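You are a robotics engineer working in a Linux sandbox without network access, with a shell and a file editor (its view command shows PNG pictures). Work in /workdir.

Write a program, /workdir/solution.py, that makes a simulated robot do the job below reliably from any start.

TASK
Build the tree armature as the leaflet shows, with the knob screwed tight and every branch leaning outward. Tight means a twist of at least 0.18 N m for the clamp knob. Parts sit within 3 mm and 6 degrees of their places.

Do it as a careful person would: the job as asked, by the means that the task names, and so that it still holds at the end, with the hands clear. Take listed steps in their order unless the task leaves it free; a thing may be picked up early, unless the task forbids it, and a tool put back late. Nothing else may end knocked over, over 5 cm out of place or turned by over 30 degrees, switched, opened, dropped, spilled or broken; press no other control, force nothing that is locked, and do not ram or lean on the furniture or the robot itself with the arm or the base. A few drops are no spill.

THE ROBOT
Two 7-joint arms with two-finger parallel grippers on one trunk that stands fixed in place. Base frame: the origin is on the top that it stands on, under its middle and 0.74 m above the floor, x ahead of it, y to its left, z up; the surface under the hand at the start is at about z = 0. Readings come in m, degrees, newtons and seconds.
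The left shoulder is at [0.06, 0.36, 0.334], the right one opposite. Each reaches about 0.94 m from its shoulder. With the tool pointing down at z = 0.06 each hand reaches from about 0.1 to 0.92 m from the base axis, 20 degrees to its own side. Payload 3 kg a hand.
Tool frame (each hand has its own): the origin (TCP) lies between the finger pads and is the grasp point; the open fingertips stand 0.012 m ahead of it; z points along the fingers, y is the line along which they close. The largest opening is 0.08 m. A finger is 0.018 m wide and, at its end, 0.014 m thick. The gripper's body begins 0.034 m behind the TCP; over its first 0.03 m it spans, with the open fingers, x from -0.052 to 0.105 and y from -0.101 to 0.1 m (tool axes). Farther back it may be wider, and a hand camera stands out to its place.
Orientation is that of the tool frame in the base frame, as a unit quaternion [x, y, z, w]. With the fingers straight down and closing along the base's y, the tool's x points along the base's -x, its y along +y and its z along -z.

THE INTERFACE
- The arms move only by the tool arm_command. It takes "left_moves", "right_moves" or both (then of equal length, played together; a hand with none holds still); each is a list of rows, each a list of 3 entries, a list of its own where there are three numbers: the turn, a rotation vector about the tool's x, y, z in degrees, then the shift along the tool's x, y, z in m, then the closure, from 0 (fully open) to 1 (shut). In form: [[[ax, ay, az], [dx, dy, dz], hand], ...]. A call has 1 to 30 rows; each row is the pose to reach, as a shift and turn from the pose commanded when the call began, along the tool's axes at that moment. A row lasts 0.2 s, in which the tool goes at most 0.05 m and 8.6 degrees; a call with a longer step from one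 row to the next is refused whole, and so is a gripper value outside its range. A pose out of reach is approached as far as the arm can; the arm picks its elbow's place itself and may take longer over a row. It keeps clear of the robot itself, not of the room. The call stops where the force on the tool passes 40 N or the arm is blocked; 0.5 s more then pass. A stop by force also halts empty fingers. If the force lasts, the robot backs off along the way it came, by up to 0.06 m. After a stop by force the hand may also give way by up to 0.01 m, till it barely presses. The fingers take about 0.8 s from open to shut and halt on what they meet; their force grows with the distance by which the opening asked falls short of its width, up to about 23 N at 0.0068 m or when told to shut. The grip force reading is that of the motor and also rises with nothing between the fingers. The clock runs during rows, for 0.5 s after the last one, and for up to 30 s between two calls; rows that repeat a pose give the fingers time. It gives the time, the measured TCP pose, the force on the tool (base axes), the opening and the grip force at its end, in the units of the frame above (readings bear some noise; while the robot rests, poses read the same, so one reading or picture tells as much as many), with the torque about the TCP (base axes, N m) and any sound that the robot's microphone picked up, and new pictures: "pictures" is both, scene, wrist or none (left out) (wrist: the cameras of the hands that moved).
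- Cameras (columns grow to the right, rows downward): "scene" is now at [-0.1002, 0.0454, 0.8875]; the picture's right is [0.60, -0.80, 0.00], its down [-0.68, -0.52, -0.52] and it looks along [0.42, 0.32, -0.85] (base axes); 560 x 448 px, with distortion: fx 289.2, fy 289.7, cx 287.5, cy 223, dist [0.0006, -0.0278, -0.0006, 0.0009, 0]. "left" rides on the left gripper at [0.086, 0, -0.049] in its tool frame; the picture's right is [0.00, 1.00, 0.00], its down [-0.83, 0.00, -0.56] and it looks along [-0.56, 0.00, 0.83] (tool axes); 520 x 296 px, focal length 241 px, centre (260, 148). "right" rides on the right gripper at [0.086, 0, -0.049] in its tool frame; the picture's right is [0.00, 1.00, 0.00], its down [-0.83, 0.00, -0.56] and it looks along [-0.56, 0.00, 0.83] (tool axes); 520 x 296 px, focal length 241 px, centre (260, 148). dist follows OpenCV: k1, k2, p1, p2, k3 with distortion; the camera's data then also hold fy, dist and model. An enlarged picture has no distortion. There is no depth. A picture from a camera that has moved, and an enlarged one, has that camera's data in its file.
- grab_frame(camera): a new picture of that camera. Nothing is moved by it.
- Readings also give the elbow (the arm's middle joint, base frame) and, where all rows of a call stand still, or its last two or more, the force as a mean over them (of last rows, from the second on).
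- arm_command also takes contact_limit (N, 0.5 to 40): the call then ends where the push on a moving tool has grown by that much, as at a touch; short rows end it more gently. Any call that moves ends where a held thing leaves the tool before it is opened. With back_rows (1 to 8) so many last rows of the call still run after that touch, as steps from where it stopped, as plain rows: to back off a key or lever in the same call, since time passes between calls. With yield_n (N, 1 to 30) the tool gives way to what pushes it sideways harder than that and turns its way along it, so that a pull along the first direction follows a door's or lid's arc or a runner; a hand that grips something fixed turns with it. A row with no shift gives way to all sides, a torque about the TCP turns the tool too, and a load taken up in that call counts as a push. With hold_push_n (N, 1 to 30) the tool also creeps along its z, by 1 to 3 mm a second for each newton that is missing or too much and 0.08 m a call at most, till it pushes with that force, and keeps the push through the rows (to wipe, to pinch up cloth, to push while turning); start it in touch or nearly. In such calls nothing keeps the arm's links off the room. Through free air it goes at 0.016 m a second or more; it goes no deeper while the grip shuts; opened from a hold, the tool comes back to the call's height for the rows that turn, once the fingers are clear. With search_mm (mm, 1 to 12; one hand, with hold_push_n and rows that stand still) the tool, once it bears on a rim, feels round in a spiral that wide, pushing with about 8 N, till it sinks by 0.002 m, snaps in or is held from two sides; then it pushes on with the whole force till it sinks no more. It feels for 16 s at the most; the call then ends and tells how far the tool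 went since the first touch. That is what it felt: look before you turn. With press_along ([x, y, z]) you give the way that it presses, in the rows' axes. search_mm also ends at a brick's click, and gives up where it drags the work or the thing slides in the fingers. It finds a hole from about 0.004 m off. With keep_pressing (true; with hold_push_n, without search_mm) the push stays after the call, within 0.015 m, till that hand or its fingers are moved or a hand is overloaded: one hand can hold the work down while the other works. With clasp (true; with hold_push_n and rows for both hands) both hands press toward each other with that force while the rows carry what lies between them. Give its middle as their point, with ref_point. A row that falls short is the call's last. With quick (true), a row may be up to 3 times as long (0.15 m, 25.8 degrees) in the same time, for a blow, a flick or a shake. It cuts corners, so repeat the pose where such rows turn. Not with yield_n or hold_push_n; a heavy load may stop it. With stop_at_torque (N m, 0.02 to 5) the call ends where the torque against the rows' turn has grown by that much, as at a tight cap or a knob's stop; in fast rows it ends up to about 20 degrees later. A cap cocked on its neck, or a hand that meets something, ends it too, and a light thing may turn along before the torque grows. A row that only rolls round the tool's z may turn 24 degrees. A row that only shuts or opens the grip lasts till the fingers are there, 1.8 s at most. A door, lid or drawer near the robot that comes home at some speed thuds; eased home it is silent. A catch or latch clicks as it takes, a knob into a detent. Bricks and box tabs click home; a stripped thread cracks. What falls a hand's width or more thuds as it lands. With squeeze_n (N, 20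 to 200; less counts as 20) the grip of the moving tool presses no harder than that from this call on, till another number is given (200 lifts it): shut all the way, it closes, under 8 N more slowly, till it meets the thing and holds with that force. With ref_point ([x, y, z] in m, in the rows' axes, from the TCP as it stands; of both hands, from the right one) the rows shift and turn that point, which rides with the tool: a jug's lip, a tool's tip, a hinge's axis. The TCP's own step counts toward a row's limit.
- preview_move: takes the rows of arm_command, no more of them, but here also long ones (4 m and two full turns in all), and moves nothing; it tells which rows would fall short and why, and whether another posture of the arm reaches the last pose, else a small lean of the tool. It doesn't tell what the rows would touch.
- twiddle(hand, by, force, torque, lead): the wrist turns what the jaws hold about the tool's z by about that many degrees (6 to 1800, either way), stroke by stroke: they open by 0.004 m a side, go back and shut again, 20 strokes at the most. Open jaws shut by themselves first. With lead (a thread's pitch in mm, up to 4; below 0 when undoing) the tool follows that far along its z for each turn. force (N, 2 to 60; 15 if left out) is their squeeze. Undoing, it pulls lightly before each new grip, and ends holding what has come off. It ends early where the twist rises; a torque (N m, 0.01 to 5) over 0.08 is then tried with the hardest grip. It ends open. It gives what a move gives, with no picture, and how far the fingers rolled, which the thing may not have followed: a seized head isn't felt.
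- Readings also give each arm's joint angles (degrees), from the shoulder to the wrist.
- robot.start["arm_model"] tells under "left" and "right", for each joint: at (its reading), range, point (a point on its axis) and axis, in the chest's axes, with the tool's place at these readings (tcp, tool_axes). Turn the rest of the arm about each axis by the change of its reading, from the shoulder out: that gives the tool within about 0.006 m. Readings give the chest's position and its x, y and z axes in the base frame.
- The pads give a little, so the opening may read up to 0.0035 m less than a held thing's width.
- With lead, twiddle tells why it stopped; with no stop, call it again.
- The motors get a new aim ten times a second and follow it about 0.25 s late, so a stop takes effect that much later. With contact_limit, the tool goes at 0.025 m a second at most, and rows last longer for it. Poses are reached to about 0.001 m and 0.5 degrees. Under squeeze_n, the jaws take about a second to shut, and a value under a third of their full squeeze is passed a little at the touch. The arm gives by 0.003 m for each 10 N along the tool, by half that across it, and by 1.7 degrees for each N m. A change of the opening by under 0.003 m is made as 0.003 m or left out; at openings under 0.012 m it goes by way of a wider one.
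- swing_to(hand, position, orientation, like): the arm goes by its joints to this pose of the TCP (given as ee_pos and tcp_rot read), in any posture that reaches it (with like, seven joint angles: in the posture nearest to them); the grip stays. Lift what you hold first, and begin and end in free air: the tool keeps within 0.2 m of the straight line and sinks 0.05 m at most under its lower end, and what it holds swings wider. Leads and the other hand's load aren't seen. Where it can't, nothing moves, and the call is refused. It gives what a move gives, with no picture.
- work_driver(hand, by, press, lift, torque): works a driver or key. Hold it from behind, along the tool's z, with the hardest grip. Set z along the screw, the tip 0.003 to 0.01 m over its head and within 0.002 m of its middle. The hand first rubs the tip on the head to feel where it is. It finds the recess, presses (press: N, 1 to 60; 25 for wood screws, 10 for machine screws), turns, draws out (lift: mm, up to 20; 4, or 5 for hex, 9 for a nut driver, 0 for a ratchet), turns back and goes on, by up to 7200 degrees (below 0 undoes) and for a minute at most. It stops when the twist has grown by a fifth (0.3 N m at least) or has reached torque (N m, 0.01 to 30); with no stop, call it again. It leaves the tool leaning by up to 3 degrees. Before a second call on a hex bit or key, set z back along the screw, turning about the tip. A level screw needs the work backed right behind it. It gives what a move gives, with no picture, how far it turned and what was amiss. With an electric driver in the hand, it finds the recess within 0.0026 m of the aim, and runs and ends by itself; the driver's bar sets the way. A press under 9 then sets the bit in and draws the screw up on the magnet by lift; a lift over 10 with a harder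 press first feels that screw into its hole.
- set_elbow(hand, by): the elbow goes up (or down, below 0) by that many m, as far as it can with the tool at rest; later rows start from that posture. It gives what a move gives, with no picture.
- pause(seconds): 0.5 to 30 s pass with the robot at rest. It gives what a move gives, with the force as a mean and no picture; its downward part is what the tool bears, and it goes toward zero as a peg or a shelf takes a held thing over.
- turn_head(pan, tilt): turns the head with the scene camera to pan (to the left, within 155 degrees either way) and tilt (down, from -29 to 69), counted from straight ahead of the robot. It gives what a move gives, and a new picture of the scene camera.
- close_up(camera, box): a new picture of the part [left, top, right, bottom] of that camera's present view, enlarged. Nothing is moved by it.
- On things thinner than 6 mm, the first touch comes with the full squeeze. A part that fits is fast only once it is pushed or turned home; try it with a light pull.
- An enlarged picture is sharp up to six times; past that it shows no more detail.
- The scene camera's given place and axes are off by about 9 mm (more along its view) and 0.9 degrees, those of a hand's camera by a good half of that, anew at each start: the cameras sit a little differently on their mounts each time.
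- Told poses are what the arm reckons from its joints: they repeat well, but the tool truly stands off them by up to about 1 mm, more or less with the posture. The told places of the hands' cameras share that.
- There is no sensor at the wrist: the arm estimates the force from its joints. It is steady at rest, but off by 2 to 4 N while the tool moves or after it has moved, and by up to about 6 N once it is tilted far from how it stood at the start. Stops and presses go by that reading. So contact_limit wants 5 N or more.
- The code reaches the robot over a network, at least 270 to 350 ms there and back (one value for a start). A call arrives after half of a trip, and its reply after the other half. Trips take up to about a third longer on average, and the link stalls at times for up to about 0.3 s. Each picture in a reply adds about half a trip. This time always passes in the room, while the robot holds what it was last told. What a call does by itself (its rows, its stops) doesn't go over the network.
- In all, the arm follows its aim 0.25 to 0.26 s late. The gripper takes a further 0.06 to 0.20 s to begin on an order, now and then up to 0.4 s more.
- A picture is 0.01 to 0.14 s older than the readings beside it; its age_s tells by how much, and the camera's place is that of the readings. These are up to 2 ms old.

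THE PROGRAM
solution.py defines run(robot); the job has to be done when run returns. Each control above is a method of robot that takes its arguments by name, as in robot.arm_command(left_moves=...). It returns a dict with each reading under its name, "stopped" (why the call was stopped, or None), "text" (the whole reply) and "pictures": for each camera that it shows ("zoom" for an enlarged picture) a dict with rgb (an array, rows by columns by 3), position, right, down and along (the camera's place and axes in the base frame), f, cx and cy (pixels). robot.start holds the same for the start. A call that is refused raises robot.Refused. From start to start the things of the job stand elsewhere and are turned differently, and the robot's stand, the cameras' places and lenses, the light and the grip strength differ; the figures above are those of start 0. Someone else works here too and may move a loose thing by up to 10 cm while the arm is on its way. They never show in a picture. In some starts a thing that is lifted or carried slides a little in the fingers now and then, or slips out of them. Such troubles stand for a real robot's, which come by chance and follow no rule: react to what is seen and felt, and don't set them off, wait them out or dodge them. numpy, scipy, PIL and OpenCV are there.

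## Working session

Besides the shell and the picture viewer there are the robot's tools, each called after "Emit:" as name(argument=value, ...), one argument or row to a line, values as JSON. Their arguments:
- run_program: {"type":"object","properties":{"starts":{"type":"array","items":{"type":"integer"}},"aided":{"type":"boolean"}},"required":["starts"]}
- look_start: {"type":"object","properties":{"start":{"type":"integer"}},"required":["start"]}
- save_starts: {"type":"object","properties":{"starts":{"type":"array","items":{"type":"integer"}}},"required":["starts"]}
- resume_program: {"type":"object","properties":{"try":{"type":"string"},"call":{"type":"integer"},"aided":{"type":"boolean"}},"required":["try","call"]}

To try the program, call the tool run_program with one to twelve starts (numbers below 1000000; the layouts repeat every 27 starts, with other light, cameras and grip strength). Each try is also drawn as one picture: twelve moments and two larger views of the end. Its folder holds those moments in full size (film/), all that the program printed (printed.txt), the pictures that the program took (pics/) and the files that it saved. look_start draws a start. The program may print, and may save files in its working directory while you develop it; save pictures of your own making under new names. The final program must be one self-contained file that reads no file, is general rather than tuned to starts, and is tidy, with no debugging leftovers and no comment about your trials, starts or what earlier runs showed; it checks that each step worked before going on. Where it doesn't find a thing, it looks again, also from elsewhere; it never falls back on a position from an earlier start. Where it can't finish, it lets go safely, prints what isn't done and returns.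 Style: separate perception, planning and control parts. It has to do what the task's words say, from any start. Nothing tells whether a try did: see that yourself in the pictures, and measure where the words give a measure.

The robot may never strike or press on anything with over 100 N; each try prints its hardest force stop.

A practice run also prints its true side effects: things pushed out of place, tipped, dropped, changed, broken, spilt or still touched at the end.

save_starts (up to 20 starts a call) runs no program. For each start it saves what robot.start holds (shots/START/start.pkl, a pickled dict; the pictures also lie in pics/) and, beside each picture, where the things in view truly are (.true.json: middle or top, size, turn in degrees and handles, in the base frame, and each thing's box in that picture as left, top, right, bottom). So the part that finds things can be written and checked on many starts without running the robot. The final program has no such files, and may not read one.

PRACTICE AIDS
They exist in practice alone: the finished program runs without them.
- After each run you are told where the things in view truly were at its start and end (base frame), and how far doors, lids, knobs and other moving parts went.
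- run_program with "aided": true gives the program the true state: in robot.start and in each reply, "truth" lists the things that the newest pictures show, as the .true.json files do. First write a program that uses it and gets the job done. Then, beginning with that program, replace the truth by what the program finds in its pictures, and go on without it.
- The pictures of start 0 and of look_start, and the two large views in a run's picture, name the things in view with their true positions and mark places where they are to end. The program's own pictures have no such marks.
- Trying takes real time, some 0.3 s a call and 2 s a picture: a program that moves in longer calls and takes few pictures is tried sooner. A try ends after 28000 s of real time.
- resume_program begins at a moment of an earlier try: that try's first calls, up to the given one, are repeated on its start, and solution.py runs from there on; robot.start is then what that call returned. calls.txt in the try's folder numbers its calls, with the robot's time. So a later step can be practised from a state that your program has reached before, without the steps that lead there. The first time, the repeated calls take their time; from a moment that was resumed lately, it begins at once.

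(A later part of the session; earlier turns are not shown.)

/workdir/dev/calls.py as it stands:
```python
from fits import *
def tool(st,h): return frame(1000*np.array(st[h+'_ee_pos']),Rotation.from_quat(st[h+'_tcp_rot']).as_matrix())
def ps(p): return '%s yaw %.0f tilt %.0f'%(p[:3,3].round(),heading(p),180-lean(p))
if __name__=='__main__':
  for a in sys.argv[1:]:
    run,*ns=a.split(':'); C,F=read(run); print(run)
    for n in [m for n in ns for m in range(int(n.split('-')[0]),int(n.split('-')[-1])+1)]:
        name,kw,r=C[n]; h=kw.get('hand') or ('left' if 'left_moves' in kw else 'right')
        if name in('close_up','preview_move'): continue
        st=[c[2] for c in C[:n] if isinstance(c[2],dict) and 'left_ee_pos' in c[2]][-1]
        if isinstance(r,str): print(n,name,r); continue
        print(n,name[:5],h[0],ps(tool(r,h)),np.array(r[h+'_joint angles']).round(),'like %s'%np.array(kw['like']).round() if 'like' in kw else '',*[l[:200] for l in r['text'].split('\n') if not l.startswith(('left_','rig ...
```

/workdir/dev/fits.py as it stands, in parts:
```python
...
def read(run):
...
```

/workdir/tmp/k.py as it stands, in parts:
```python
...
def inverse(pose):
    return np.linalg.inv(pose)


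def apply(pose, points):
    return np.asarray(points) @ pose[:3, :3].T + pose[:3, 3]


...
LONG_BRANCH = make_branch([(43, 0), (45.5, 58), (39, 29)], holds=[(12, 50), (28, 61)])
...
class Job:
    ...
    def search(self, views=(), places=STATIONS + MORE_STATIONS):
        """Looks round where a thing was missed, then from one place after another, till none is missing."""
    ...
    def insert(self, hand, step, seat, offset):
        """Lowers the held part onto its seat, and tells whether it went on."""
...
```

```bash
cd /workdir && awk '/^359 805s INSERT/{f=1} f' runs/018_start39/trace.txt | grep -v "fit  board\|fit  post\|fit  four\|glide err" | head -24 | cut -c1-220; awk '/^393 886s INSERT/{f=1} f' runs/018_start38/trace.txt | grep -v "fit  board\|fit  post\|fit  four\|glide err" | head -8 | cut -c1-220;  sed -n 279,288p runs/018_start8/trace.txt | cut -c1-200; python dev/calls.py 018_start8:505-515 | cut -c1-200; python dev/fits.py 018_start39:356/long:364/long 018_start38:381/long:390/long
```

```text
359 805s INSERT long branch False ((0, 0),) tilt 2 [ 1.4  0.1 46.9  0.  -0.3  0.1]
364 807s   fit held long branch 0.96/40 [ 0.5 -0.  -1.1 -0.1  0.7 -0.1] at [444.9 235.4 147.9] 
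366 811s   feel err [  0.6   0.3 -21.5   0.2   0.2  -0.2] at [451.8 233.9 166.6] F [-0.4  0.1  3.8] w 9.5 stopped in row 3 (left hand): the force on the tool changed 
367 813s INSERT long branch False ((0, 0),) tilt 1 [-0.1  0.1 46.3  0.2 -0.2  0.2]
372 815s   fit held long branch 1.00/37 [ 0.5 -0.  -1.2 -0.  -0.9  0.1] at [443.  235.8 147.9] 
374 819s   feel err [  0.5  -0.1 -23.3  -0.2  -0.4   0.4] at [452.7 233.1 167. ] F [-2.9  0.6  3.4] w 9.5 stopped in row 2 (left hand): the force on the tool changed 
375 820s INSERT long branch False ((1.2, 0),) tilt 1 [ 0.   0.2 46.7 -0.2  0.3 -0.5]
380 822s   fit held long branch 0.97/37 [ 0.6 -0.  -1.  -0.  -0.7  0. ] at [444.4 235.1 147.9] 
382 826s   feel err [  1.1   0.2 -23.4   0.2   0.4   0. ] at [449.3 233.6 166.3] F [-0.7  0.7  3.2] w 9.5 stopped in row 3 (left hand): the force on the tool changed 
383 828s INSERT long branch False ((-1.2, 0),) tilt 3 [-1.3  0.1 47.1  0.2 -0.4 -0. ]
388 830s   fit held long branch 1.00/36 [ 0.4 -0.  -1.  -0.  -0.3  0.1] at [443.3 234.8 148.5] 
390 834s   feel err [  1.5  -0.1 -24.6  -0.2  -0.2   0.1] at [451.  234.7 166.2] F [0.3 1.3 1.7] w 9.5 stopped in row 2 (left hand): the force on the tool changed 
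391 835s INSERT long branch False ((0, 1.2),) tilt 2 [-0.7  1.3 46.9 -0.2  0.2 -0.1]
396 837s   fit held long branch 1.00/35 [ 0.2  0.  -0.7 -0.  -0.8 -0.1] at [442.7 234.9 147.7] 
398 842s   feel err [  1.9   0.  -24.6  -0.1   0.2  -0.5] at [450.5 232.1 165.4] F [2.6 0.1 3.4] w 9.5 stopped in row 3 (left hand): the force on the tool changed 
399 843s INSERT long branch False ((0, -1.2),) tilt 3 [-1.1 -1.4 46.4  0.  -0.1  0.5]
404 845s   fit held long branch 0.97/35 [ 0.1 -0.  -0.7 -0.  -1.3  0. ] at [442.1 235.3 147.3] 
406 849s   feel err [  1.8   0.2 -24.7  -0.   -0.3   0.1] at [452.6 232.9 164.6] F [1.  0.8 3.2] w 9.5 stopped in row 3 (left hand): the force on the tool changed 
407 851s INSERT long branch False ((2.4, 0),) tilt 4 [ 0.8  0.3 46.6  0.   0.3 -0.1]
407 851s NOWAY left inf [450.3 233.6 141.9]
407 851s NOWAY left inf [450.3 233.6 141.9]
407 851s NOWAY left inf [450.3 233.6 141.9]
407 851s NOWAY left inf [450.3 233.6 141.9]
407 851s TROUBLE mount there is no way for the long branch to its place
393 886s INSERT long branch False ((0, 0),) tilt 4 [-0.4 -0.1 45.2  0.2  0.1  0.2]
398 888s   fit held long branch 0.82/61 [ 2.  -0.1  1.1 -0.3  2.7 -0.3] at [420.8 150.1 143.8] 
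400 893s   feel err [ -3.2  -0.3 -19.2  -0.2   0.1   0.2] at [414.9 149.  170.4] F [2.1 2.5 3.4] w 8.8 stopped in row 3 (right hand): the force on the tool changed
401 895s INSERT long branch False ((0, 0),) tilt 7 [-1.9 -0.8 46.9 -0.2 -0.1 -0.2]
406 896s   fit held long branch 0.90/42 [ 3.7  0.2 -0.2 -0.2 -7.8 -1.1] at [413.8 149.1 146.1] 
408 902s   feel err [  0.   -0.8 -24.9  -0.   -0.3  -0.1] at [412.2 149.1 175.4] F [2.3 0.9 0.8] w 8.8 stopped in row 3 (right hand): the force on the tool changed
409 903s INSERT long branch False ((1.2, 0),) tilt 1 [-0.   0.4 47.6  0.1  0.3  0.1]
414 905s   fit held long branch 0.93/40 [-0.3  0.1 -1.  -0.1 -0.5 -0. ] at [417.1 150.  147. ] 
501 1030s   fit  board 0.94/134 [-0.3 -0.4 -1.2 -0.  -0.  -0. ] at [403.6 245.8  -1.2] 
502 1030s   fit  post 0.77/636 [-0.1 -0.1  0.3 -0.1 -0.2  0. ] at [403.7 245.9  23.8] 
502 1030s   fit  short branch 0.94/52 [ 0.4  0.3  0.2 -0.4  3.  -0.7] at [400.5 272.5 149.1] 
502 1030s MOUNTED short branch wall 2695
505 1037s   preview left hand would fall short: row 3 (row 3: the arm would meet the robot's body; short by 0.06 m and 0.0 degrees; another posture of the arm reaches the last pose)
505 1037s NOWAY left 4.851823529807788 [379.7 450.2  60.1]
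507 1041s   elbow [  -0.6  -48.3  -15.4  164.6  -16.1   51.6 -166.1]
512 1048s   fit  holder 0.97/116 [ 1.  -0.4 -0.9  0.1  0.  -0.1] at [390.4 518.5  -0.9] 
513 1048s   fit  short branch 0.95/82 [ 0.3  0.2 -0.1 -0.  -0.6 -0.6] at [366.8 452.3   3.9] 
515 1054s   feel err [-13.9 -25.  -24.7  -0.3  -0.1   0.1] at [387.1 459.5 102. ] F [-0.1  0.7 -0.4] w 18.5 stopped in row 11 (left hand): the force on the tool changed
018_start8
506 arm_c l [380. 450. 318.] yaw 17 tilt 12 [  20.  -55.  -35.  163.  -36.   59. -150.] 
507 set_e l [380. 450. 318.] yaw 17 tilt 12 [  -1.  -48.  -15.  165.  -16.   52. -166.]  left hand out of reach, approached as far as the arm can: row 1
508 swing l [388. 460. 353.] yaw 99 tilt 50 [  -8.   -3.  -12.  120.    6.  113. -111.] like [ -10.   -3.  -10.  120.    6.  113. -111.]
510 arm_c l [387. 460. 144.] yaw 99 tilt 51 [  -9.   16.  -12.  131.    8.   84. -116.] 
511 arm_c l [387. 460. 144.] yaw 99 tilt 50 [  -9.   16.  -12.  131.    8.   84. -116.] 
514 arm_c l [386. 460. 144.] yaw 98 tilt 51 [  -9.   15.  -12.  131.    8.   84. -117.] 
515 arm_c l [387. 460. 102.] yaw 98 tilt 50 [  -9.   21.  -11.  131.    9.   79. -118.]  stopped in row 11 (left hand): the force on the tool changed by as much as was asked; the commanded pose now li
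```

View /workdir/tmp/m.png

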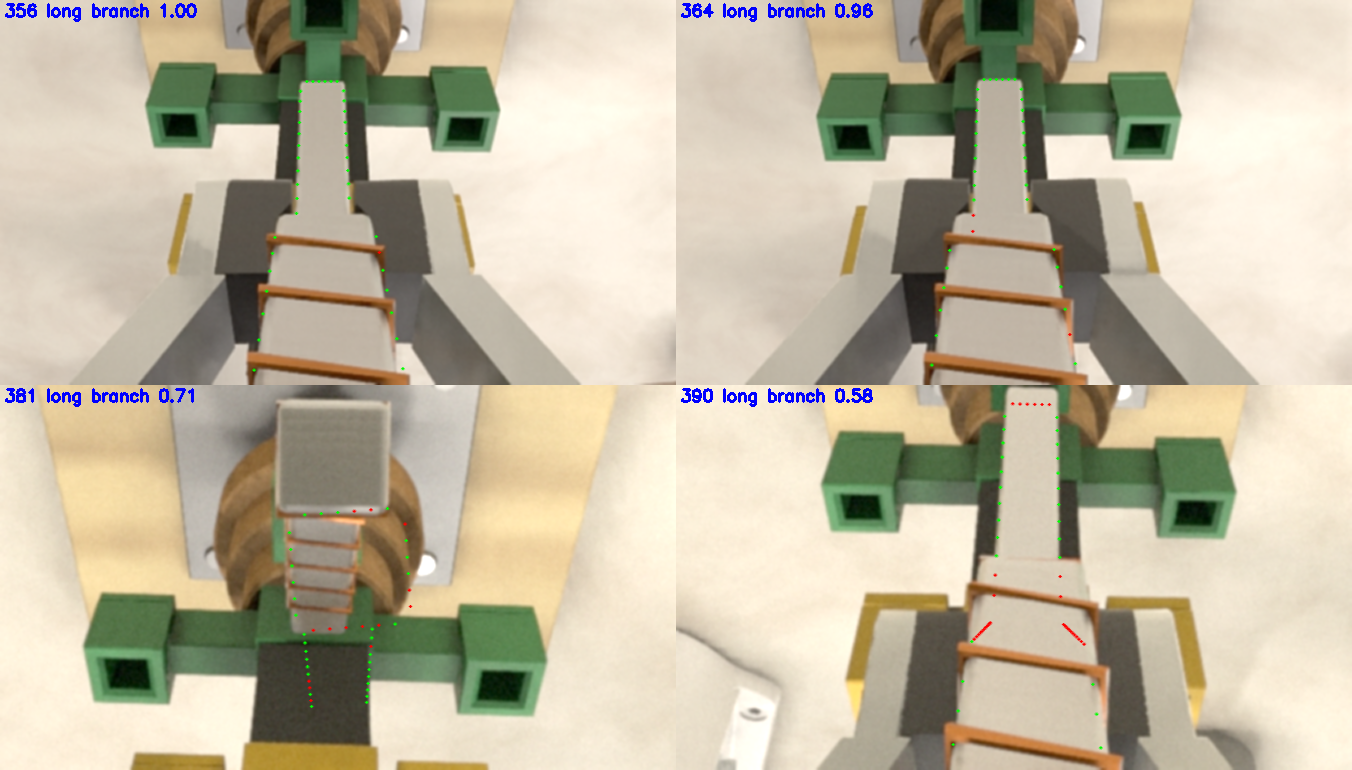

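```bash
cd /workdir && for r in runs/017_start{0,2,3,7,8} runs/018_start{2,4,6,8}; do echo $r; grep -A3 "fit held \(long\|short\)" $r/trace.txt | grep "fit held\|INSERT" | sed 's/^[0-9]* [0-9]*s *//; s/ at .*//; s/fit held //; s/ branch//; s/INSERT [a-z]* //; s/((0, 0),)//' | paste - - | cut -c1-130; done
```

```text
runs/017_start0
long 0.85/36 [ 0.4 -0.1  0.1  0.1 -1.3  0.7]	True  [ 0.   0.4 -1.1  0.2  0.2  0. ]
long 0.70/36 [ 0.6  0.2  0.2 -0.1 -1.4  0.1]	True  [ 0.3  0.4 -1.   0.1  0.2 -0.3]
long 0.96/50 [ 0.5  0.5  1.2  0.  -1.4  1.1]	True  [-0.6 -0.1 -1.3 -0.2  0.1  0. ]
long 0.89/51 [ 0.3  0.3  1.8  0.  -1.7  0.9]	True  [ 0.2 -0.5 -1.1 -0.2 -0.1 -0.1]
short 0.95/63 [ 1.   0.3 -1.5 -0.2 -0.2  0.7]	True  [ 0.5  0.3  1.3 -0.3  0.1 -0.2]
short 0.95/73 [-0.6  0.1  0.7 -0.2 -0.6  0.1]	True  [-0.5 -0.2 -0.5 -0.1  0.1 -0. ]
runs/017_start2
long 0.77/44 [ 0.3  0.3 -0.3 -0.1 -1.1 -0.4]	True  [ 0.6 -0.1 -1.2 -0.  -0.  -0.1]
long 0.72/43 [ 0.9  0.1  0.3 -0.1 -1.7  0.1]	True  [-0.1  0.2 -1.5  0.   0.1 -0.1]
long 0.89/42 [ 0.4 -0.1  0.4  0.1 -1.3  0.6]	True  [ 0.1  0.  -0.7  0.1 -0.1 -0. ]
long 0.87/60 [ 0.7  0.2 -0.8 -0.1  0.  -0.5]	True  [ 0.7  0.2  0.6 -0.1  0.2  0.2]
short 0.91/54 [ 0.7  0.1 -0.8 -0.2  0.3 -0.4]	True  [ 0.3 -0.3  0.8 -0.2 -0.1  0.1]
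short 0.80/62 [-0.7 -0.4 -1.1  0.2  1.4 -0.4]	True  [ 0.8  0.4 -0.2 -0.  -0.3 -0.1]
runs/017_start3
long 0.92/55 [ 0.  -0.3 -0.6 -0.4 -0.9 -0.8]	True  [-0.1 -0.3 -0.9 -0.2  0.1  0.1]
long 0.51/56 [ 0.6 -0.3  0.6  0.1 -0.8 -1.1]	True  [ 0.4  0.1 -0.5  0.2  0.1  0.2]
long 0.71/35 [ 1.2 -0.3  0.2  0.1 -1.6 -0.4]	True  [-0.   0.3  0.3 -0.   0.1 -0. ]
long 0.91/57 [ 0.6 -0.6  0.1 -0.4 -1.2 -0.3]	True  [ 1.3 -0.1 -0.4 -0.1 -0.1 -0. ]
short 0.85/63 [-0.1 -0.8 -0.8 -0.   0.9 -1.2]	True  [-0.2 -0.2 -0.3 -0.3 -0.1 -0.1]
short 0.77/45 [-0.2  0.1 -0.9 -0.1  0.4  0. ]	True  [ 0.8  0.4 -0.6 -0.1 -0.2 -0.1]
runs/017_start7
long 0.91/55 [ 0.1 -0.9  0.6 -0.2 -0.7 -1.2]	True  [ 0.5 -0.1 -0.5 -0.  -0.1 -0.2]
long 0.83/55 [ 0.4 -0.5  0.  -0.3 -0.8 -1. ]	True  [ 0.4  0.4 -0.1 -0.   0.2 -0.1]
long 0.83/53 [-0.3 -1.2 -0.3 -0.3 -0.2 -2.1]	True  [ 0.2  0.1 -0.7 -0.2 -0.   0.1]
long 0.80/53 [-0.2 -0.8  0.2 -0.2 -0.4 -0.7]	True  [ 0.7 -0.2 -0.7 -0.  -0.   0.3]
short 0.90/59 [ 0.3 -1.4 -1.2 -0.2  0.8 -1.4]	True  [ 0.2 -0.7  0.7  0.  -0.3 -0.2]
short 0.89/59 [-0.1 -1.4 -1.5 -0.   1.  -1.9]	True  [ 0.4  0.4  1.3  0.2 -0.1  0.1]
runs/017_start8
long 0.96/53 [ 1.2 -0.  -0.4 -0.  -1.1 -0.3]	True  [ 0.9  0.1  0.5  0.   0.2 -0. ]
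long 0.80/52 [ 0.5 -0.2 -0.2 -0.  -0.7  0.3]	True  [-0.2  0.1 -1.1 -0.   0.3 -0.2]
long 0.98/55 [ 0.7  0.2  0.9 -0.2 -1.5 -0. ]	True  [-0.4 -0.5 -0.7 -0.   0.   0. ]
long 0.82/56 [ 1.2  0.   0.9  0.1 -1.3 -0.4]	True  [ 0.1  0.4 -0.4  0.1  0.1  0. ]
short 0.90/41 [-0.4  0.2  0.2 -0.1  0.7 -0.4]	True  [ 0.2 -0.1 -0.4 -0.2 -0.   0.1]
runs/018_start2
long 0.76/44 [ 2.6 -1.   2.3  0.5 -7.4 -2.2]	True  tilt 2 [ 0.   0.  -2.2 -0.1  0.  -0.1]
long 0.95/42 [ 0.4 -0.4  0.7 -0.1 -1.6 -0.6]	True  tilt 4 [ 0.3  0.  -0.9  0.1  0.1  0.1]
long 0.80/43 [ 0.5 -0.4  0.4 -0.  -1.3 -0.7]	True  tilt 1 [ 0.2  0.  -1.1  0.   0.1  0.1]
long 0.85/42 [ 0.6 -0.2  0.3 -0.2 -1.4 -0.9]	True  tilt 1 [-0.1 -0.8 -0.1  0.1  0.1 -0.1]
short 0.94/47 [ 0.1 -0.9 -0.9 -0.2  0.3 -1.3]	True  tilt 16 [-0.1 -0.6  1.   0.2 -0.2 -0.1]
short 0.90/68 [-0.4 -0.8 -0.9 -0.4  1.8 -0.9]	True  tilt 2 [ 0.6  0.2  0.7 -0.1 -0.2  0. ]
runs/018_start4
long 0.92/49 [ 0.6 -0.3 -0.6 -0.2 -0.4 -1.1]	True  tilt 1 [ 0.9 -0.8 -0.1 -0.2 -0.1  0.3]
long 0.90/46 [ 1.1 -0.2 -0.2 -0.  -1.1 -0.6]	True  tilt 4 [ 0.5  0.4  0.4 -0.   0.2  0. ]
long 0.91/46 [ 1.3 -0.4  1.   0.2 -0.8 -1.2]	True  tilt 1 [ 0.   0.1 -0.4  0.1  0.2  0.1]
long 0.91/46 [ 0.7 -0.  -0.8 -0.1 -1.3 -0.6]	True  tilt 1 [ 1.   0.1  0.4 -0.1  0.3  0.3]
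short 1.00/55 [ 0.4 -0.5  0.1  0.1 -0.3 -0.7]	True  tilt 15 [-0.2  0.1 -0.3  0.1  0.   0.1]
short 0.97/39 [-0.1 -0.4  0.4  0.   0.3 -0.3]	True  tilt 1 [ 0.3  0.8 -0.7  0.1  0.2  0. ]
runs/018_start6
long 1.00/38 [ 0.7 -0.3  0.9 -0.1 -1.9  0.4]	True  tilt 2 [ 0.5 -0.1 -1.2 -0.   0.   0.1]
long 0.87/38 [ 0.9 -0.2  0.8 -0.  -2.2  0.4]	True  tilt 3 [-0.5  0.7 -0.9 -0.   0.2 -0. ]
long 0.78/38 [ 0.2 -0.1  0.3 -0.   0.1 -0.7]	True  tilt 0 [ 0.8 -0.4  0.1  0.2 -0.1  0. ]
long 0.90/52 [ 0.4 -0.   3.  -0.2 -2.4 -0. ]	True  tilt 19 [-0.  -0.3 -2.3 -0.   0.2  0.2]
short 0.82/65 [ 1.   0.  -1.6  0.2  0.8  0.3]	True  tilt 15 [ 0.8  0.1  1.8  0.2 -0.3  0. ]
short 0.76/72 [ 0.9  0.1 -0.7  0.4 -0.3 -0.4]	True  tilt 16 [ 0.3  0.3  0.7  0.2  0.1 -0.1]
runs/018_start8
long 0.76/54 [ 1.2 -0.   0.4 -0.1 -1.6  0.2]	True  tilt 1 [ 0.3  0.6 -0.2 -0.1  0.1  0.2]
long 0.94/53 [-0.   0.1  1.3 -0.5 -1.5  0.1]	True  tilt 3 [-0.5 -0.6 -1.1 -0.2  0.2 -0.1]
long 0.92/42 [ 2.3  0.1  3.2 -0.   3.6 -0.1]	False  tilt 12 [ 1.6 -0.2 47.5 -0.2 -0.1  0.2]
long 0.98/44 [ 0.8  0.2  0.   0.1 -0.7  0.4]	False  tilt 12 [-0.  -0.6 46.8 -0.  -0.   0. ]
long 0.98/44 [ 0.5 -0.  -0.1  0.  -0.4  0. ]	False ((1.2, 0),) tilt 13 [ 1.7 -0.4 47.1  0.1 -0.1 -0.1]
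long 0.93/44 [ 0.4 -0.  -0.3  0.  -0.3  0.1]	False ((-1.2, 0),) tilt 13 [-1.1  0.1 47.2  0.  -0.3 -0.1]
long 0.96/48 [-0.2  0.   0.4  0.1 -2.6 -0.1]	long 0.98/48 [-0.2  0.  -0.2  0.  -0.5 -0.1]
long 0.97/48 [ 0.1 -0.  -0.2  0.1 -0.5  0.2]	True ((2.4, 0),) tilt 16 [ 3.   0.3  2.4 -0.2  0.4 -0.1]
long 0.98/42 [ 1.2  0.1  1.9  0.  -1.9 -0.1]	True  tilt 17 [-0.4 -0.2 -0.8  0.  -0.  -0. ]
short 0.98/42 [ 0.3  0.4  0.1 -0.3 -1.  -0.4]	True  tilt 2 [ 0.1 -0.4  0.2 -0.2 -0.1 -0.1]
```

```bash
cd /workdir && python - <<'EOF'
import re,glob,numpy as np
for f in sorted(glob.glob('runs/01[4-8]*/trace.txt')):
    for l in open(f):
        m=re.search(r'fit held (.*?) ([\d.]+)/(\d+) \[(.*?)\]',l)
        if m and 'branch' not in m[1]:
            v=np.array(m[4].split(),float)
            if np.abs(v[:3]).max()>1.7 or np.abs(v[3:]).max()>2.5: print(f[5:16],l.split()[0],m[1],m[2],v)
EOF
grep -n "slid\|slip" runs/018_start39/printed.txt | head -3; ls runs/018_start39 runs/018_start39/pics | head -20; python - <<'EOF'
import sys; sys.path.insert(0,'/workdir/dev')
from mosaic import *
for run,ns in (('018_start39',(356,)),('018_start8',range(395,440))):
    C,F=read(run)
    for f in F:
        if f['n'] in ns and f.get('held'):
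            tr=[t for t in C[f['n']][2].get('truth') or [] if 'branch' in t['name']]
            p=f['poses'][f['thing']]; T=f['tool']
            for t in tr:
                m=1000*np.array(t['middle'])
                if np.linalg.norm(m-apply(p,LONG_BRANCH.shape.middle))<20: print(run,f['n'],'true',apply(inverse(T),m),'prior',apply(inverse(T)@p,LONG_BRANCH.shape.middle),'fit',apply(inverse(T)@f['result'],LONG_BRANCH.shape.middle),t)
EOF
```

```text
014_start1/ 133 small ring 1.00 [ 0.1 -0.2  3.3  0.   0.4 -1.6]
014_start10 221 two-way hub 0.82 [ 0.4  0.2 -1.8  0.  -1.8 -0. ]
017_start7/ 170 small ring 0.96 [ 0.2  0.4  4.1  0.1 -0.6 -1.8]
017_start8/ 243 two-way hub 0.93 [ 0.3  0.3  2.1 -0.1 -2.7  0. ]
018_start2/ 159 post 0.95 [-1.9 -0.4  0.8 -0.2  1.  -0.3]
018_start8/ 170 medium ring 0.85 [-0.  -0.  -0.1 -0.   0.1 -2.9]
018_start8/ 180 medium ring 0.87 [ 0.1  0.   3.5  0.2 -0.1 -3.4]
018_start8/ 203 small ring 0.86 [-0.3  0.1  2.8  0.3 -1.8 -2.1]
1:Trying again: the small ring has slipped out of the left hand
2:Trying again: the post has slipped out of the left hand
runs/018_start39:
calls.txt
film
film.png
log.pkl
pics
printed.txt
solution.py
trace.txt

runs/018_start39/pics:
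000_left.json
000_left.png
000_right.json
000_right.png
000_scene.json
000_scene.png
011_zoom.json
011_zoom.png
017_zoom.jsonTraceback (most recent call last):
  File "<stdin>", line 10, in <module>
KeyError: 'middle'
```

```bash
cd /workdir; ls; wc -l src/*; ls dev; cat dev/mk.sh
```

```text
dev
pics
runs
shots
solution.py
src
start0
tmp
   80 src/a_geometry.py
  325 src/b_models.py
  150 src/c2_scene.py
  316 src/c_perception.py
   80 src/d1_kinematics.py
  302 src/d2_planner.py
  149 src/e_control.py
  300 src/f_job.py
 1702 total
__pycache__
calls.py
draw.py
ex.py
fits.py
kin0.py
layouts.py
logs.py
logwrap.py
m1.py
m2.py
m3.py
meas.py
mk.sh
mont.py
mosaic.py
plans.py
plot.py
t_costs.py
t_id.py
t_id2.py
t_leaf.py
t_mock.py
t_plan.py
t_rec.py
t_spot.py
t_support.py
tune.py
#!/bin/bash
cd /workdir
cat src/a_geometry.py src/b_models.py src/c_perception.py src/c2_scene.py src/d1_kinematics.py src/d2_planner.py $(ls src/e_*.py src/f_*.py 2>/dev/null) > tmp/k.py
if [ "$1" = dev ]; then cat tmp/k.py dev/logwrap.py > solution.py; fi
if [ "$1" = final ]; then cp tmp/k.py solution.py; fi
```

```bash
cd /workdir; cat src/a_geometry.py src/b_models.py
```

```text
"""Builds the tree armature: post, rings, hubs, spacer, knob and branches.

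Lengths are in mm and poses are 4 x 4 matrices in the base frame. The file has
six parts: geometry, models, perception, planning, control and the job itself.
"""
import itertools

import cv2
import numpy as np
from scipy.spatial.transform import Rotation

X, Y, Z = np.eye(3)


# ------------------------------------------------------------------ geometry

def frame(position=(0, 0, 0), rotation=np.eye(3)):
    pose = np.eye(4)
    pose[:3, :3], pose[:3, 3] = rotation, position
    return pose


def shift(x=0.0, y=0.0, z=0.0):
    return frame((x, y, z))


def turn(axis, degrees):
    return frame(rotation=spin(axis, np.radians(degrees)))


def spin(axis, angle):
    """Rotation matrices about one axis, for one angle or an array of them (radians)."""
    cross = np.cross(np.eye(3), axis)
    angle = np.asarray(angle)[..., None, None]
    return np.eye(3) + np.sin(angle) * cross + (1 - np.cos(angle)) * (cross @ cross)


def inverse(pose):
    return np.linalg.inv(pose)


def apply(pose, points):
    return np.asarray(points) @ pose[:3, :3].T + pose[:3, 3]


def unit(vectors):
    return vectors / np.maximum(np.linalg.norm(vectors, axis=-1, keepdims=True), 1e-9)


def nudge(step):
    """The pose change for a shift (mm) and a rotation vector (degrees)."""
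    return frame(step[:3], Rotation.from_rotvec(step[3:], degrees=True).as_matrix())


def difference(start, goal):
    """Shift and rotation vector that lead from one pose to another, in the first one's axes."""
    change = inverse(start) @ goal
    return np.r_[change[:3, 3], Rotation.from_matrix(change[:3, :3]).as_rotvec(degrees=True)]


def distance(a, b):
    return np.linalg.norm(a[:3, 3] - b[:3, 3])


def raised(pose, height):
    return shift(z=height) @ pose


def heading(pose):
    return np.degrees(np.arctan2(pose[1, 0], pose[0, 0]))


def lean(pose):
    return np.degrees(np.arccos(np.clip(pose[2, 2], -1, 1)))


def pointing_down(x, y, z, yaw):
    """A tool pose with the fingers down and the camera towards the given direction."""
    return shift(x, y, z) @ turn(Z, yaw) @ turn(X, 180)


# -------------------------------------------------------------------- models

def rectangle(length, width):
    return np.array([(1, 1), (-1, 1), (-1, -1), (1, -1)]) * (length / 2, width / 2)


def circle(diameter, count=36):
    angles = np.arange(count) * 2 * np.pi / count
    return np.c_[np.cos(angles), np.sin(angles)] * diameter / 2


def level(outline, z):
    return np.c_[outline, np.full(len(outline), z)]


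class Shape:
    """Convex solids, and sample points along the edges that a camera can see.

    A row of `samples` holds a point, the edge's direction, the normals of the two faces
    that meet there and the point at which its visibility is tested. A smooth edge lies
    on a round wall and shows only where it is the outline.
    """

    def __init__(self, spacing=2.5):
        self.spacing = spacing
        self.samples, self.smooth = np.zeros((0, 5, 3)), np.zeros(0, bool)
        self.planes, self.first_planes, self.solids = np.zeros((0, 4)), [], []
        self.corners, self.middle, self.radius = np.zeros((0, 3)), np.zeros(3), 0.0

    def edge(self, a, b, one, other, smooth=False, offset=0):
        count = max(1, round(np.linalg.norm(b - a) / self.spacing) - 1)
        points = np.linspace(a, b, count + 2)[1:-1]
        rows = np.stack(np.broadcast_arrays(points, unit(b - a), one, other, points + offset), 1)
        self.samples = np.concatenate([self.samples, rows])
        self.smooth = np.r_[self.smooth, [smooth] * count]

    def prism(self, outline, low, high, place=np.eye(4), edges=('foot', 'wall', 'top'), solid=True):
        foot, top = apply(place, level(outline, low)), apply(place, level(outline, high))
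        up = place[:3, 2]
        walls = unit(np.cross(np.roll(foot, -1, 0) - foot, up))
        for i in range(len(outline)):
            if 'foot' in edges:
                self.edge(foot[i - 1], foot[i], walls[i - 1], -up)
            if 'top' in edges:
                self.edge(top[i - 1], top[i], walls[i - 1], up)
            if 'wall' in edges:
                self.edge(foot[i], top[i], walls[i - 1], walls[i], smooth=len(outline) > 8)
        if solid:
            self.solid(foot, top)
        return self

    def solid(self, foot, top):
        up = unit(top[0] - foot[0])
        normals = np.vstack([unit(np.cross(np.roll(foot, -1, 0) - foot, up)), up, -up])
        self.first_planes.append(len(self.planes))
        self.planes = np.vstack([self.planes, np.c_[normals, (normals * np.vstack([foot, top[0], foot[0]])).sum(1)]])
        self.solids.append(np.vstack([foot, top]))
        self.corners = np.vstack(self.solids)
        self.middle = (self.corners.min(0) + self.corners.max(0)) / 2
        self.radius = np.linalg.norm(self.corners - self.middle, axis=1).max()

    def join(self, other, place):
        samples = other.samples @ place[:3, :3].T
        samples[:, ::4] += place[:3, 3]
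        self.samples, self.smooth = np.concatenate([self.samples, samples]), np.r_[self.smooth, other.smooth]
        for corners in other.solids:
            self.solid(*np.split(apply(place, corners), 2))

    def hole(self, mouth, z, bore=None, depth=0.0, up=Z):
        """The rim of a hole in the face at height z and, below it, the end of its chamfer."""
        rim = level(mouth, z)
        for i in range(len(rim)):
            self.edge(rim[i - 1], rim[i], up, up)
            if bore is not None:
                inner = level(bore, z - depth * up[2])
                self.edge(inner[i - 1], inner[i], up, up, offset=depth * up)
        return self

    def socket(self, outer, mouth, bore, low, high, at=(0, 0)):
        self.prism(rectangle(outer, outer) + at, low, high)
        return self.hole(rectangle(mouth, mouth) + at, high, rectangle(bore, bore) + at, (mouth - bore) / 2)

    def gap(self, points):
        """About how far points lie outside the nearest solid."""
        heights = points @ self.planes[:, :3].T - self.planes[:, 3]
        return np.maximum.reduceat(heights, self.first_planes, axis=1).min(1)

    def hides(self, points, eye):
        """Which points are hidden from the eye by one of the solids."""
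        inside = self.planes[:, 3] - 0.15 - points @ self.planes[:, :3].T
        slope = unit(eye - points) @ self.planes[:, :3].T
        reach = inside / np.where(np.abs(slope) < 1e-9, 1e-9, slope)
        enter = np.maximum.reduceat(np.where(slope < 0, reach, -np.inf), self.first_planes, axis=1)
        leave = np.minimum.reduceat(np.where(slope < 0, np.inf, reach), self.first_planes, axis=1)
        ahead = enter < np.linalg.norm(eye - points, axis=1)[:, None]
        return ((enter < leave) & (leave > 0.3) & ahead).any(1)

    def shown_to(self, eye):
        """Which of the edge samples an eye can see."""
        points, _, one, other, probes = np.moveaxis(self.samples, 1, 0)
        facing = [((eye - points) * normal).sum(1) > 0 for normal in (one, other)]
        shown = np.where(self.smooth, facing[0] != facing[1], facing[0] | facing[1])
        shown[shown] = ~self.hides(probes[shown], eye)
        return shown


class Kind:
    """A sort of thing: its shape, how it is spotted from above and how it is gripped.

    `inside` and `outside` are points that do and don't show its colour. It looks the same
    after a turn by `symmetry` degrees. `rests` are the turns in which it lies after a fall.
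    """

    def __init__(self, shape, colour=None, inside=(), outside=(), symmetry=360, grips=(), rests=(np.eye(4),)):
        self.shape, self.colour, self.symmetry, self.grips = shape, colour, symmetry, grips
        self.inside, self.outside = np.array(inside, float), np.array(outside, float)
        self.rests = [raised(rest, -apply(rest, shape.corners)[:, 2].min(initial=0)) for rest in rests]

    def settled(self, pose):
        """The pose made exact if it is about one of resting on the table, else None."""
        for rest in self.rests:
            exact = turn(Z, heading(pose @ inverse(rest))) @ rest
            exact[:2, 3] += (apply(pose, self.shape.middle) - apply(exact, self.shape.middle))[:2]
            if np.abs(apply(pose, self.shape.corners) - apply(exact, self.shape.corners)).max() < 6:
                return exact
        return None


class Grip:
    """A tool pose in a thing's frame, the thing's width there, the jaws' opening round it
    and a price for choosing it."""

    def __init__(self, pose, width, cost=0.0, opening=None):
        self.pose, self.width, self.cost = pose, width, cost
        self.opening = opening or min(2 * width, width + 18, 80)

    def variant(self, tilt, narrow):
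        """The grip leaning about its closing line, with the fingertips no deeper than before."""
        lift = 12 * np.cos(np.radians(tilt)) + 9 * abs(np.sin(np.radians(tilt))) - 12
        cost = self.cost + (tilt / 22) ** 2 + (tilt < 0) + 2 * narrow
        return Grip(self.pose @ shift(z=-lift) @ turn(Y, tilt), self.width, cost, narrow and self.width + 7)


def grips_round(z, width, step, first=0, cost=0.0):
    return [Grip(pointing_down(0, 0, z, yaw), width, cost) for yaw in range(first, 360, step)]


def side_grips(place, z, width, sides):
    """Grips for a rod that lies on the table, from those sides of it that may be up."""
    return [Grip(place @ turn(Z, side) @ frame((0, out, z), np.c_[-Z, X, -Y]), width, 3.5 + extra, width + 13)
            for side in sides for extra in (0, 2) for out in [14 + extra - width / 2]]


def square_ring(side):
    corners = rectangle(side, side)
    return np.vstack([corners, (corners + np.roll(corners, 1, 0)) / 2])


def make_board():
    shape = Shape(7).prism(rectangle(169.4, 169.4), 0, 20).prism(rectangle(90, 90), 20, 24, edges=('top',))
    shape.spacing = 2.5
    shape.socket(25.6, 19.6, 16.3, 24, 45)
    inside = np.vstack([square_ring(110), square_ring(155)])
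    outside = np.vstack([square_ring(70), square_ring(205)])
    return Kind(shape, 'wood', level(inside, 20), level(outside, 20), 90, grips_round(44, 25.6, 90))


def make_post():
    square = rectangle(15.7, 15.7)
    shape = Shape().prism(square, 0, 20.2).prism(rectangle(28, 28), 20.2, 24.2)
    shape.prism(circle(8, 12), 141.2, 152.8, edges=('wall', 'top'))
    shape.prism(square, 24.2, 141.2, edges=('top',))
    shape.spacing = 5
    shape.prism(square, 24.2, 141.2, edges=('wall',), solid=False)
    grips = grips_round(125, 16, 90) + side_grips(np.eye(4), 105, 16, range(0, 360, 90))
    return Kind(shape, symmetry=90, grips=grips, rests=[turn(Y, 93)])


def make_ring(diameter):
    shape = Shape().prism(circle(diameter), 1, 15, edges=('foot', 'wall')).hole(circle(diameter - 2), 16)
    shape.spacing = 1.5
    shape.hole(rectangle(19.2, 19.2), 16, rectangle(16.6, 16.6), 1.3)
    inside, outside = circle(diameter - 7, 16), np.vstack([circle(diameter + 10, 16), circle(4, 6)])
    return Kind(shape, 'brown', level(inside, 16), level(outside, 16), 90, grips_round(17, diameter, 30))


def make_hub(colour, count, radius, grips):
    shape = Shape().socket(26, 19.2, 16.6, 0, 20)
    inside = [square_ring(22)]
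    for at in circle(2 * radius, count):
        shape.socket(18, 12.5, 10, 0, 20, at)
        arm = rectangle(radius - 22, 10) + (radius / 2 + 2, 0)
        shape.prism(arm, 0, 13.5, turn(Z, np.degrees(np.arctan2(at[1], at[0]))), ('top',) if count > 2 else ())
        inside += [square_ring(14) + at, [at * 0.55]]
    inside = np.vstack(inside)
    around = np.vstack([circle(size, 24) for size in (44, 64, 84, 2 * radius + 36)])
    outside = around[np.abs(shape.gap(level(around, 10)) - 12) < 6]
    return Kind(shape, colour, level(inside, 18), level(outside, 18), 360 // count, grips)


def make_spacer():
    shape = Shape().socket(24, 19.2, 16.6, 0, 30)
    inside = np.vstack([square_ring(18), square_ring(8)])
    grips = grips_round(24, 24, 90) + side_grips(np.eye(4), 20, 24, range(0, 360, 90))
    return Kind(shape, 'dark', level(inside, 26), level(circle(46, 16), 26), 90, grips, [np.eye(4), turn(Y, 90)])


def make_knob():
    shape = Shape().prism(circle(22.5, 24), 0, 8, edges=('foot', 'wall')).prism(circle(30), 8, 20)
    shape.hole(circle(8, 16), 20)
    inside = np.vstack([circle(23, 12), circle(10, 4)])
    return Kind(shape, 'dark', level(inside, 16), level(circle(44, 16), 16), 0, grips_round(19, 30, 30))


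def make_branch(pieces, holds):
    """A square rod that bends towards +x; a piece is its length and its angle from upright.

    Standing, it is gripped from above at one of the holds; lying, from the side that is up.
    """
    shape, start = Shape(), np.zeros(3)
    grips = [Grip(pointing_down(x, 0, z, 0), 9, 2 * i) for i, (x, z) in enumerate(holds)]
    for i, (length, angle) in enumerate(pieces):
        place = frame(start) @ turn(Y, angle)
        shape.spacing = 1.3
        shape.prism(rectangle(9, 9), 0, length, place, ('foot',) * (i == 0) + ('top',) * (i == len(pieces) - 1))
        shape.spacing = 3
        shape.prism(rectangle(9, 9), 0, length, place, ('wall',), solid=False)
        start = apply(place, length * Z)
        grips += side_grips(place, length - 17, 9, (0, 180) if i else ())
    return Kind(shape, grips=grips, rests=[turn(X, 90), turn(X, -90)])


def make_holder():
    shape = Shape(7).prism(rectangle(280, 73), 0, 22)
    along = np.arange(-130, 131, 20)
    inside = [(u, v) for u in along for v in (-28, 28)]
    outside = [(u, v) for u in along for v in (-50, 50)] + [(u, v) for u in (-152, 152) for v in range(-25, 26, 10)]
    return Kind(shape, 'brown', level(inside, 22), level(outside, 22), 180)


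def make_leaflet():
    """A sheet on a stand, facing -y. It is spotted by the boards that are printed on it."""
    sheet = shift(y=-96.5) @ turn(X, 63)
    shape = Shape(5)
    side = np.array([(-96.5, 0), (96.5, 0), (96.5, 200), (40, 268)])
    shape.prism(side, -210, 210, frame(rotation=np.c_[Y, Z, X]), edges=())
    shape.prism(rectangle(420, 297) + (0, 148.5), -1, 0, sheet, ('top',), solid=False)
    for patch in ([(112, 29), (188, 29), (188, 106), (112, 106)], [(5, 44), (59, 20), (97, 52), (48, 73)],
                  [(-198, 191), (-143, 169), (-102, 200), (-158, 222)]):
        shape.prism(np.array(patch), -1, 0, sheet, ('top',), solid=False)
    inside = {40: (-160, -70, -28, 25, 78, 122, 178), 92: (122, 135, 165, 178), 174: (-75, -22, 22, 78, 124, 172)}
    outside = {40: (-105, -3, 103, 198), 92: (-180, -120, -95, -5, 10, 95, 198), 174: (-195, -102, 0, 103, 195)}
    inside, outside = (apply(sheet, [(u, v, 0) for v in rows for u in rows[v]]) for rows in (inside, outside))
    return Kind(shape, 'wood', inside, outside)


def make_fingers(opening):
    """The two fingers in the tool's frame, a little oversize."""
    shape = Shape()
    for side in (1, -1):
        for width, thick, out, low, high in ((20, 16, 7.5, -13, 13), (24, 20, 16, -36, -10)):
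            shape.prism(rectangle(width, thick) + (0, side * (opening / 2 + out)), low, high, edges=())
    return shape


BOARD, HOLDER, LEAFLET, POST = make_board(), make_holder(), make_leaflet(), make_post()
RINGS = [make_ring(diameter) for diameter in (58, 48, 38)]
FOUR_WAY_HUB = make_hub('green', 4, 43, grips_round(18, 36.5, 90, 45))
TWO_WAY_HUB = make_hub('yellow', 2, 26, grips_round(18, 26, 180) + grips_round(18, 70, 180, 90, cost=2))
SPACER, KNOB = make_spacer(), make_knob()
LONG_BRANCH = make_branch([(43, 0), (45.5, 58), (39, 29)], holds=[(12, 50), (28, 61)])
SHORT_BRANCH = make_branch([(43, 0), (40.4, 40)], holds=[(10, 55)])


class Thing:
    """One thing. It rides with its carrier, if it has one. Its pose is None while unknown.

    `missed_at` are the poses in which it was missed since it was last gripped, and `likely`
    those in which it may end if it slips.
    """

    def __init__(self, name, kind, carrier=None, local=None):
        self.name, self.kind, self.shape = name, kind, kind.shape
        self.carrier, self.local = carrier, local
        self.missed_at, self.likely = [], []

    @property
    def pose(self):
        if self.carrier is None:
            return self.local
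        return None if self.carrier.pose is None else self.carrier.pose @ self.local

    @pose.setter
    def pose(self, pose):
        self.local = pose if self.carrier is None else inverse(self.carrier.pose) @ pose

    @property
    def middle(self):
        return apply(self.pose, self.shape.middle)

    @property
    def corners(self):
        return apply(self.pose, self.shape.corners)

    @property
    def root(self):
        """The thing on the table that this one stands on, or itself."""
        return self.carrier.root if isinstance(self.carrier, Thing) else self

    def rides_on(self, other):
        return self is other or (isinstance(self.carrier, Thing) and self.carrier.rides_on(other))

    def hand_to(self, carrier):
        pose, self.carrier = self.pose, carrier
        self.pose = pose

    def lose(self):
        if self.pose is not None:
            self.missed_at.append(self.pose)
            self.carrier = self.local = None

    def gap(self, points):
        return self.shape.gap(apply(inverse(self.pose), points))
```

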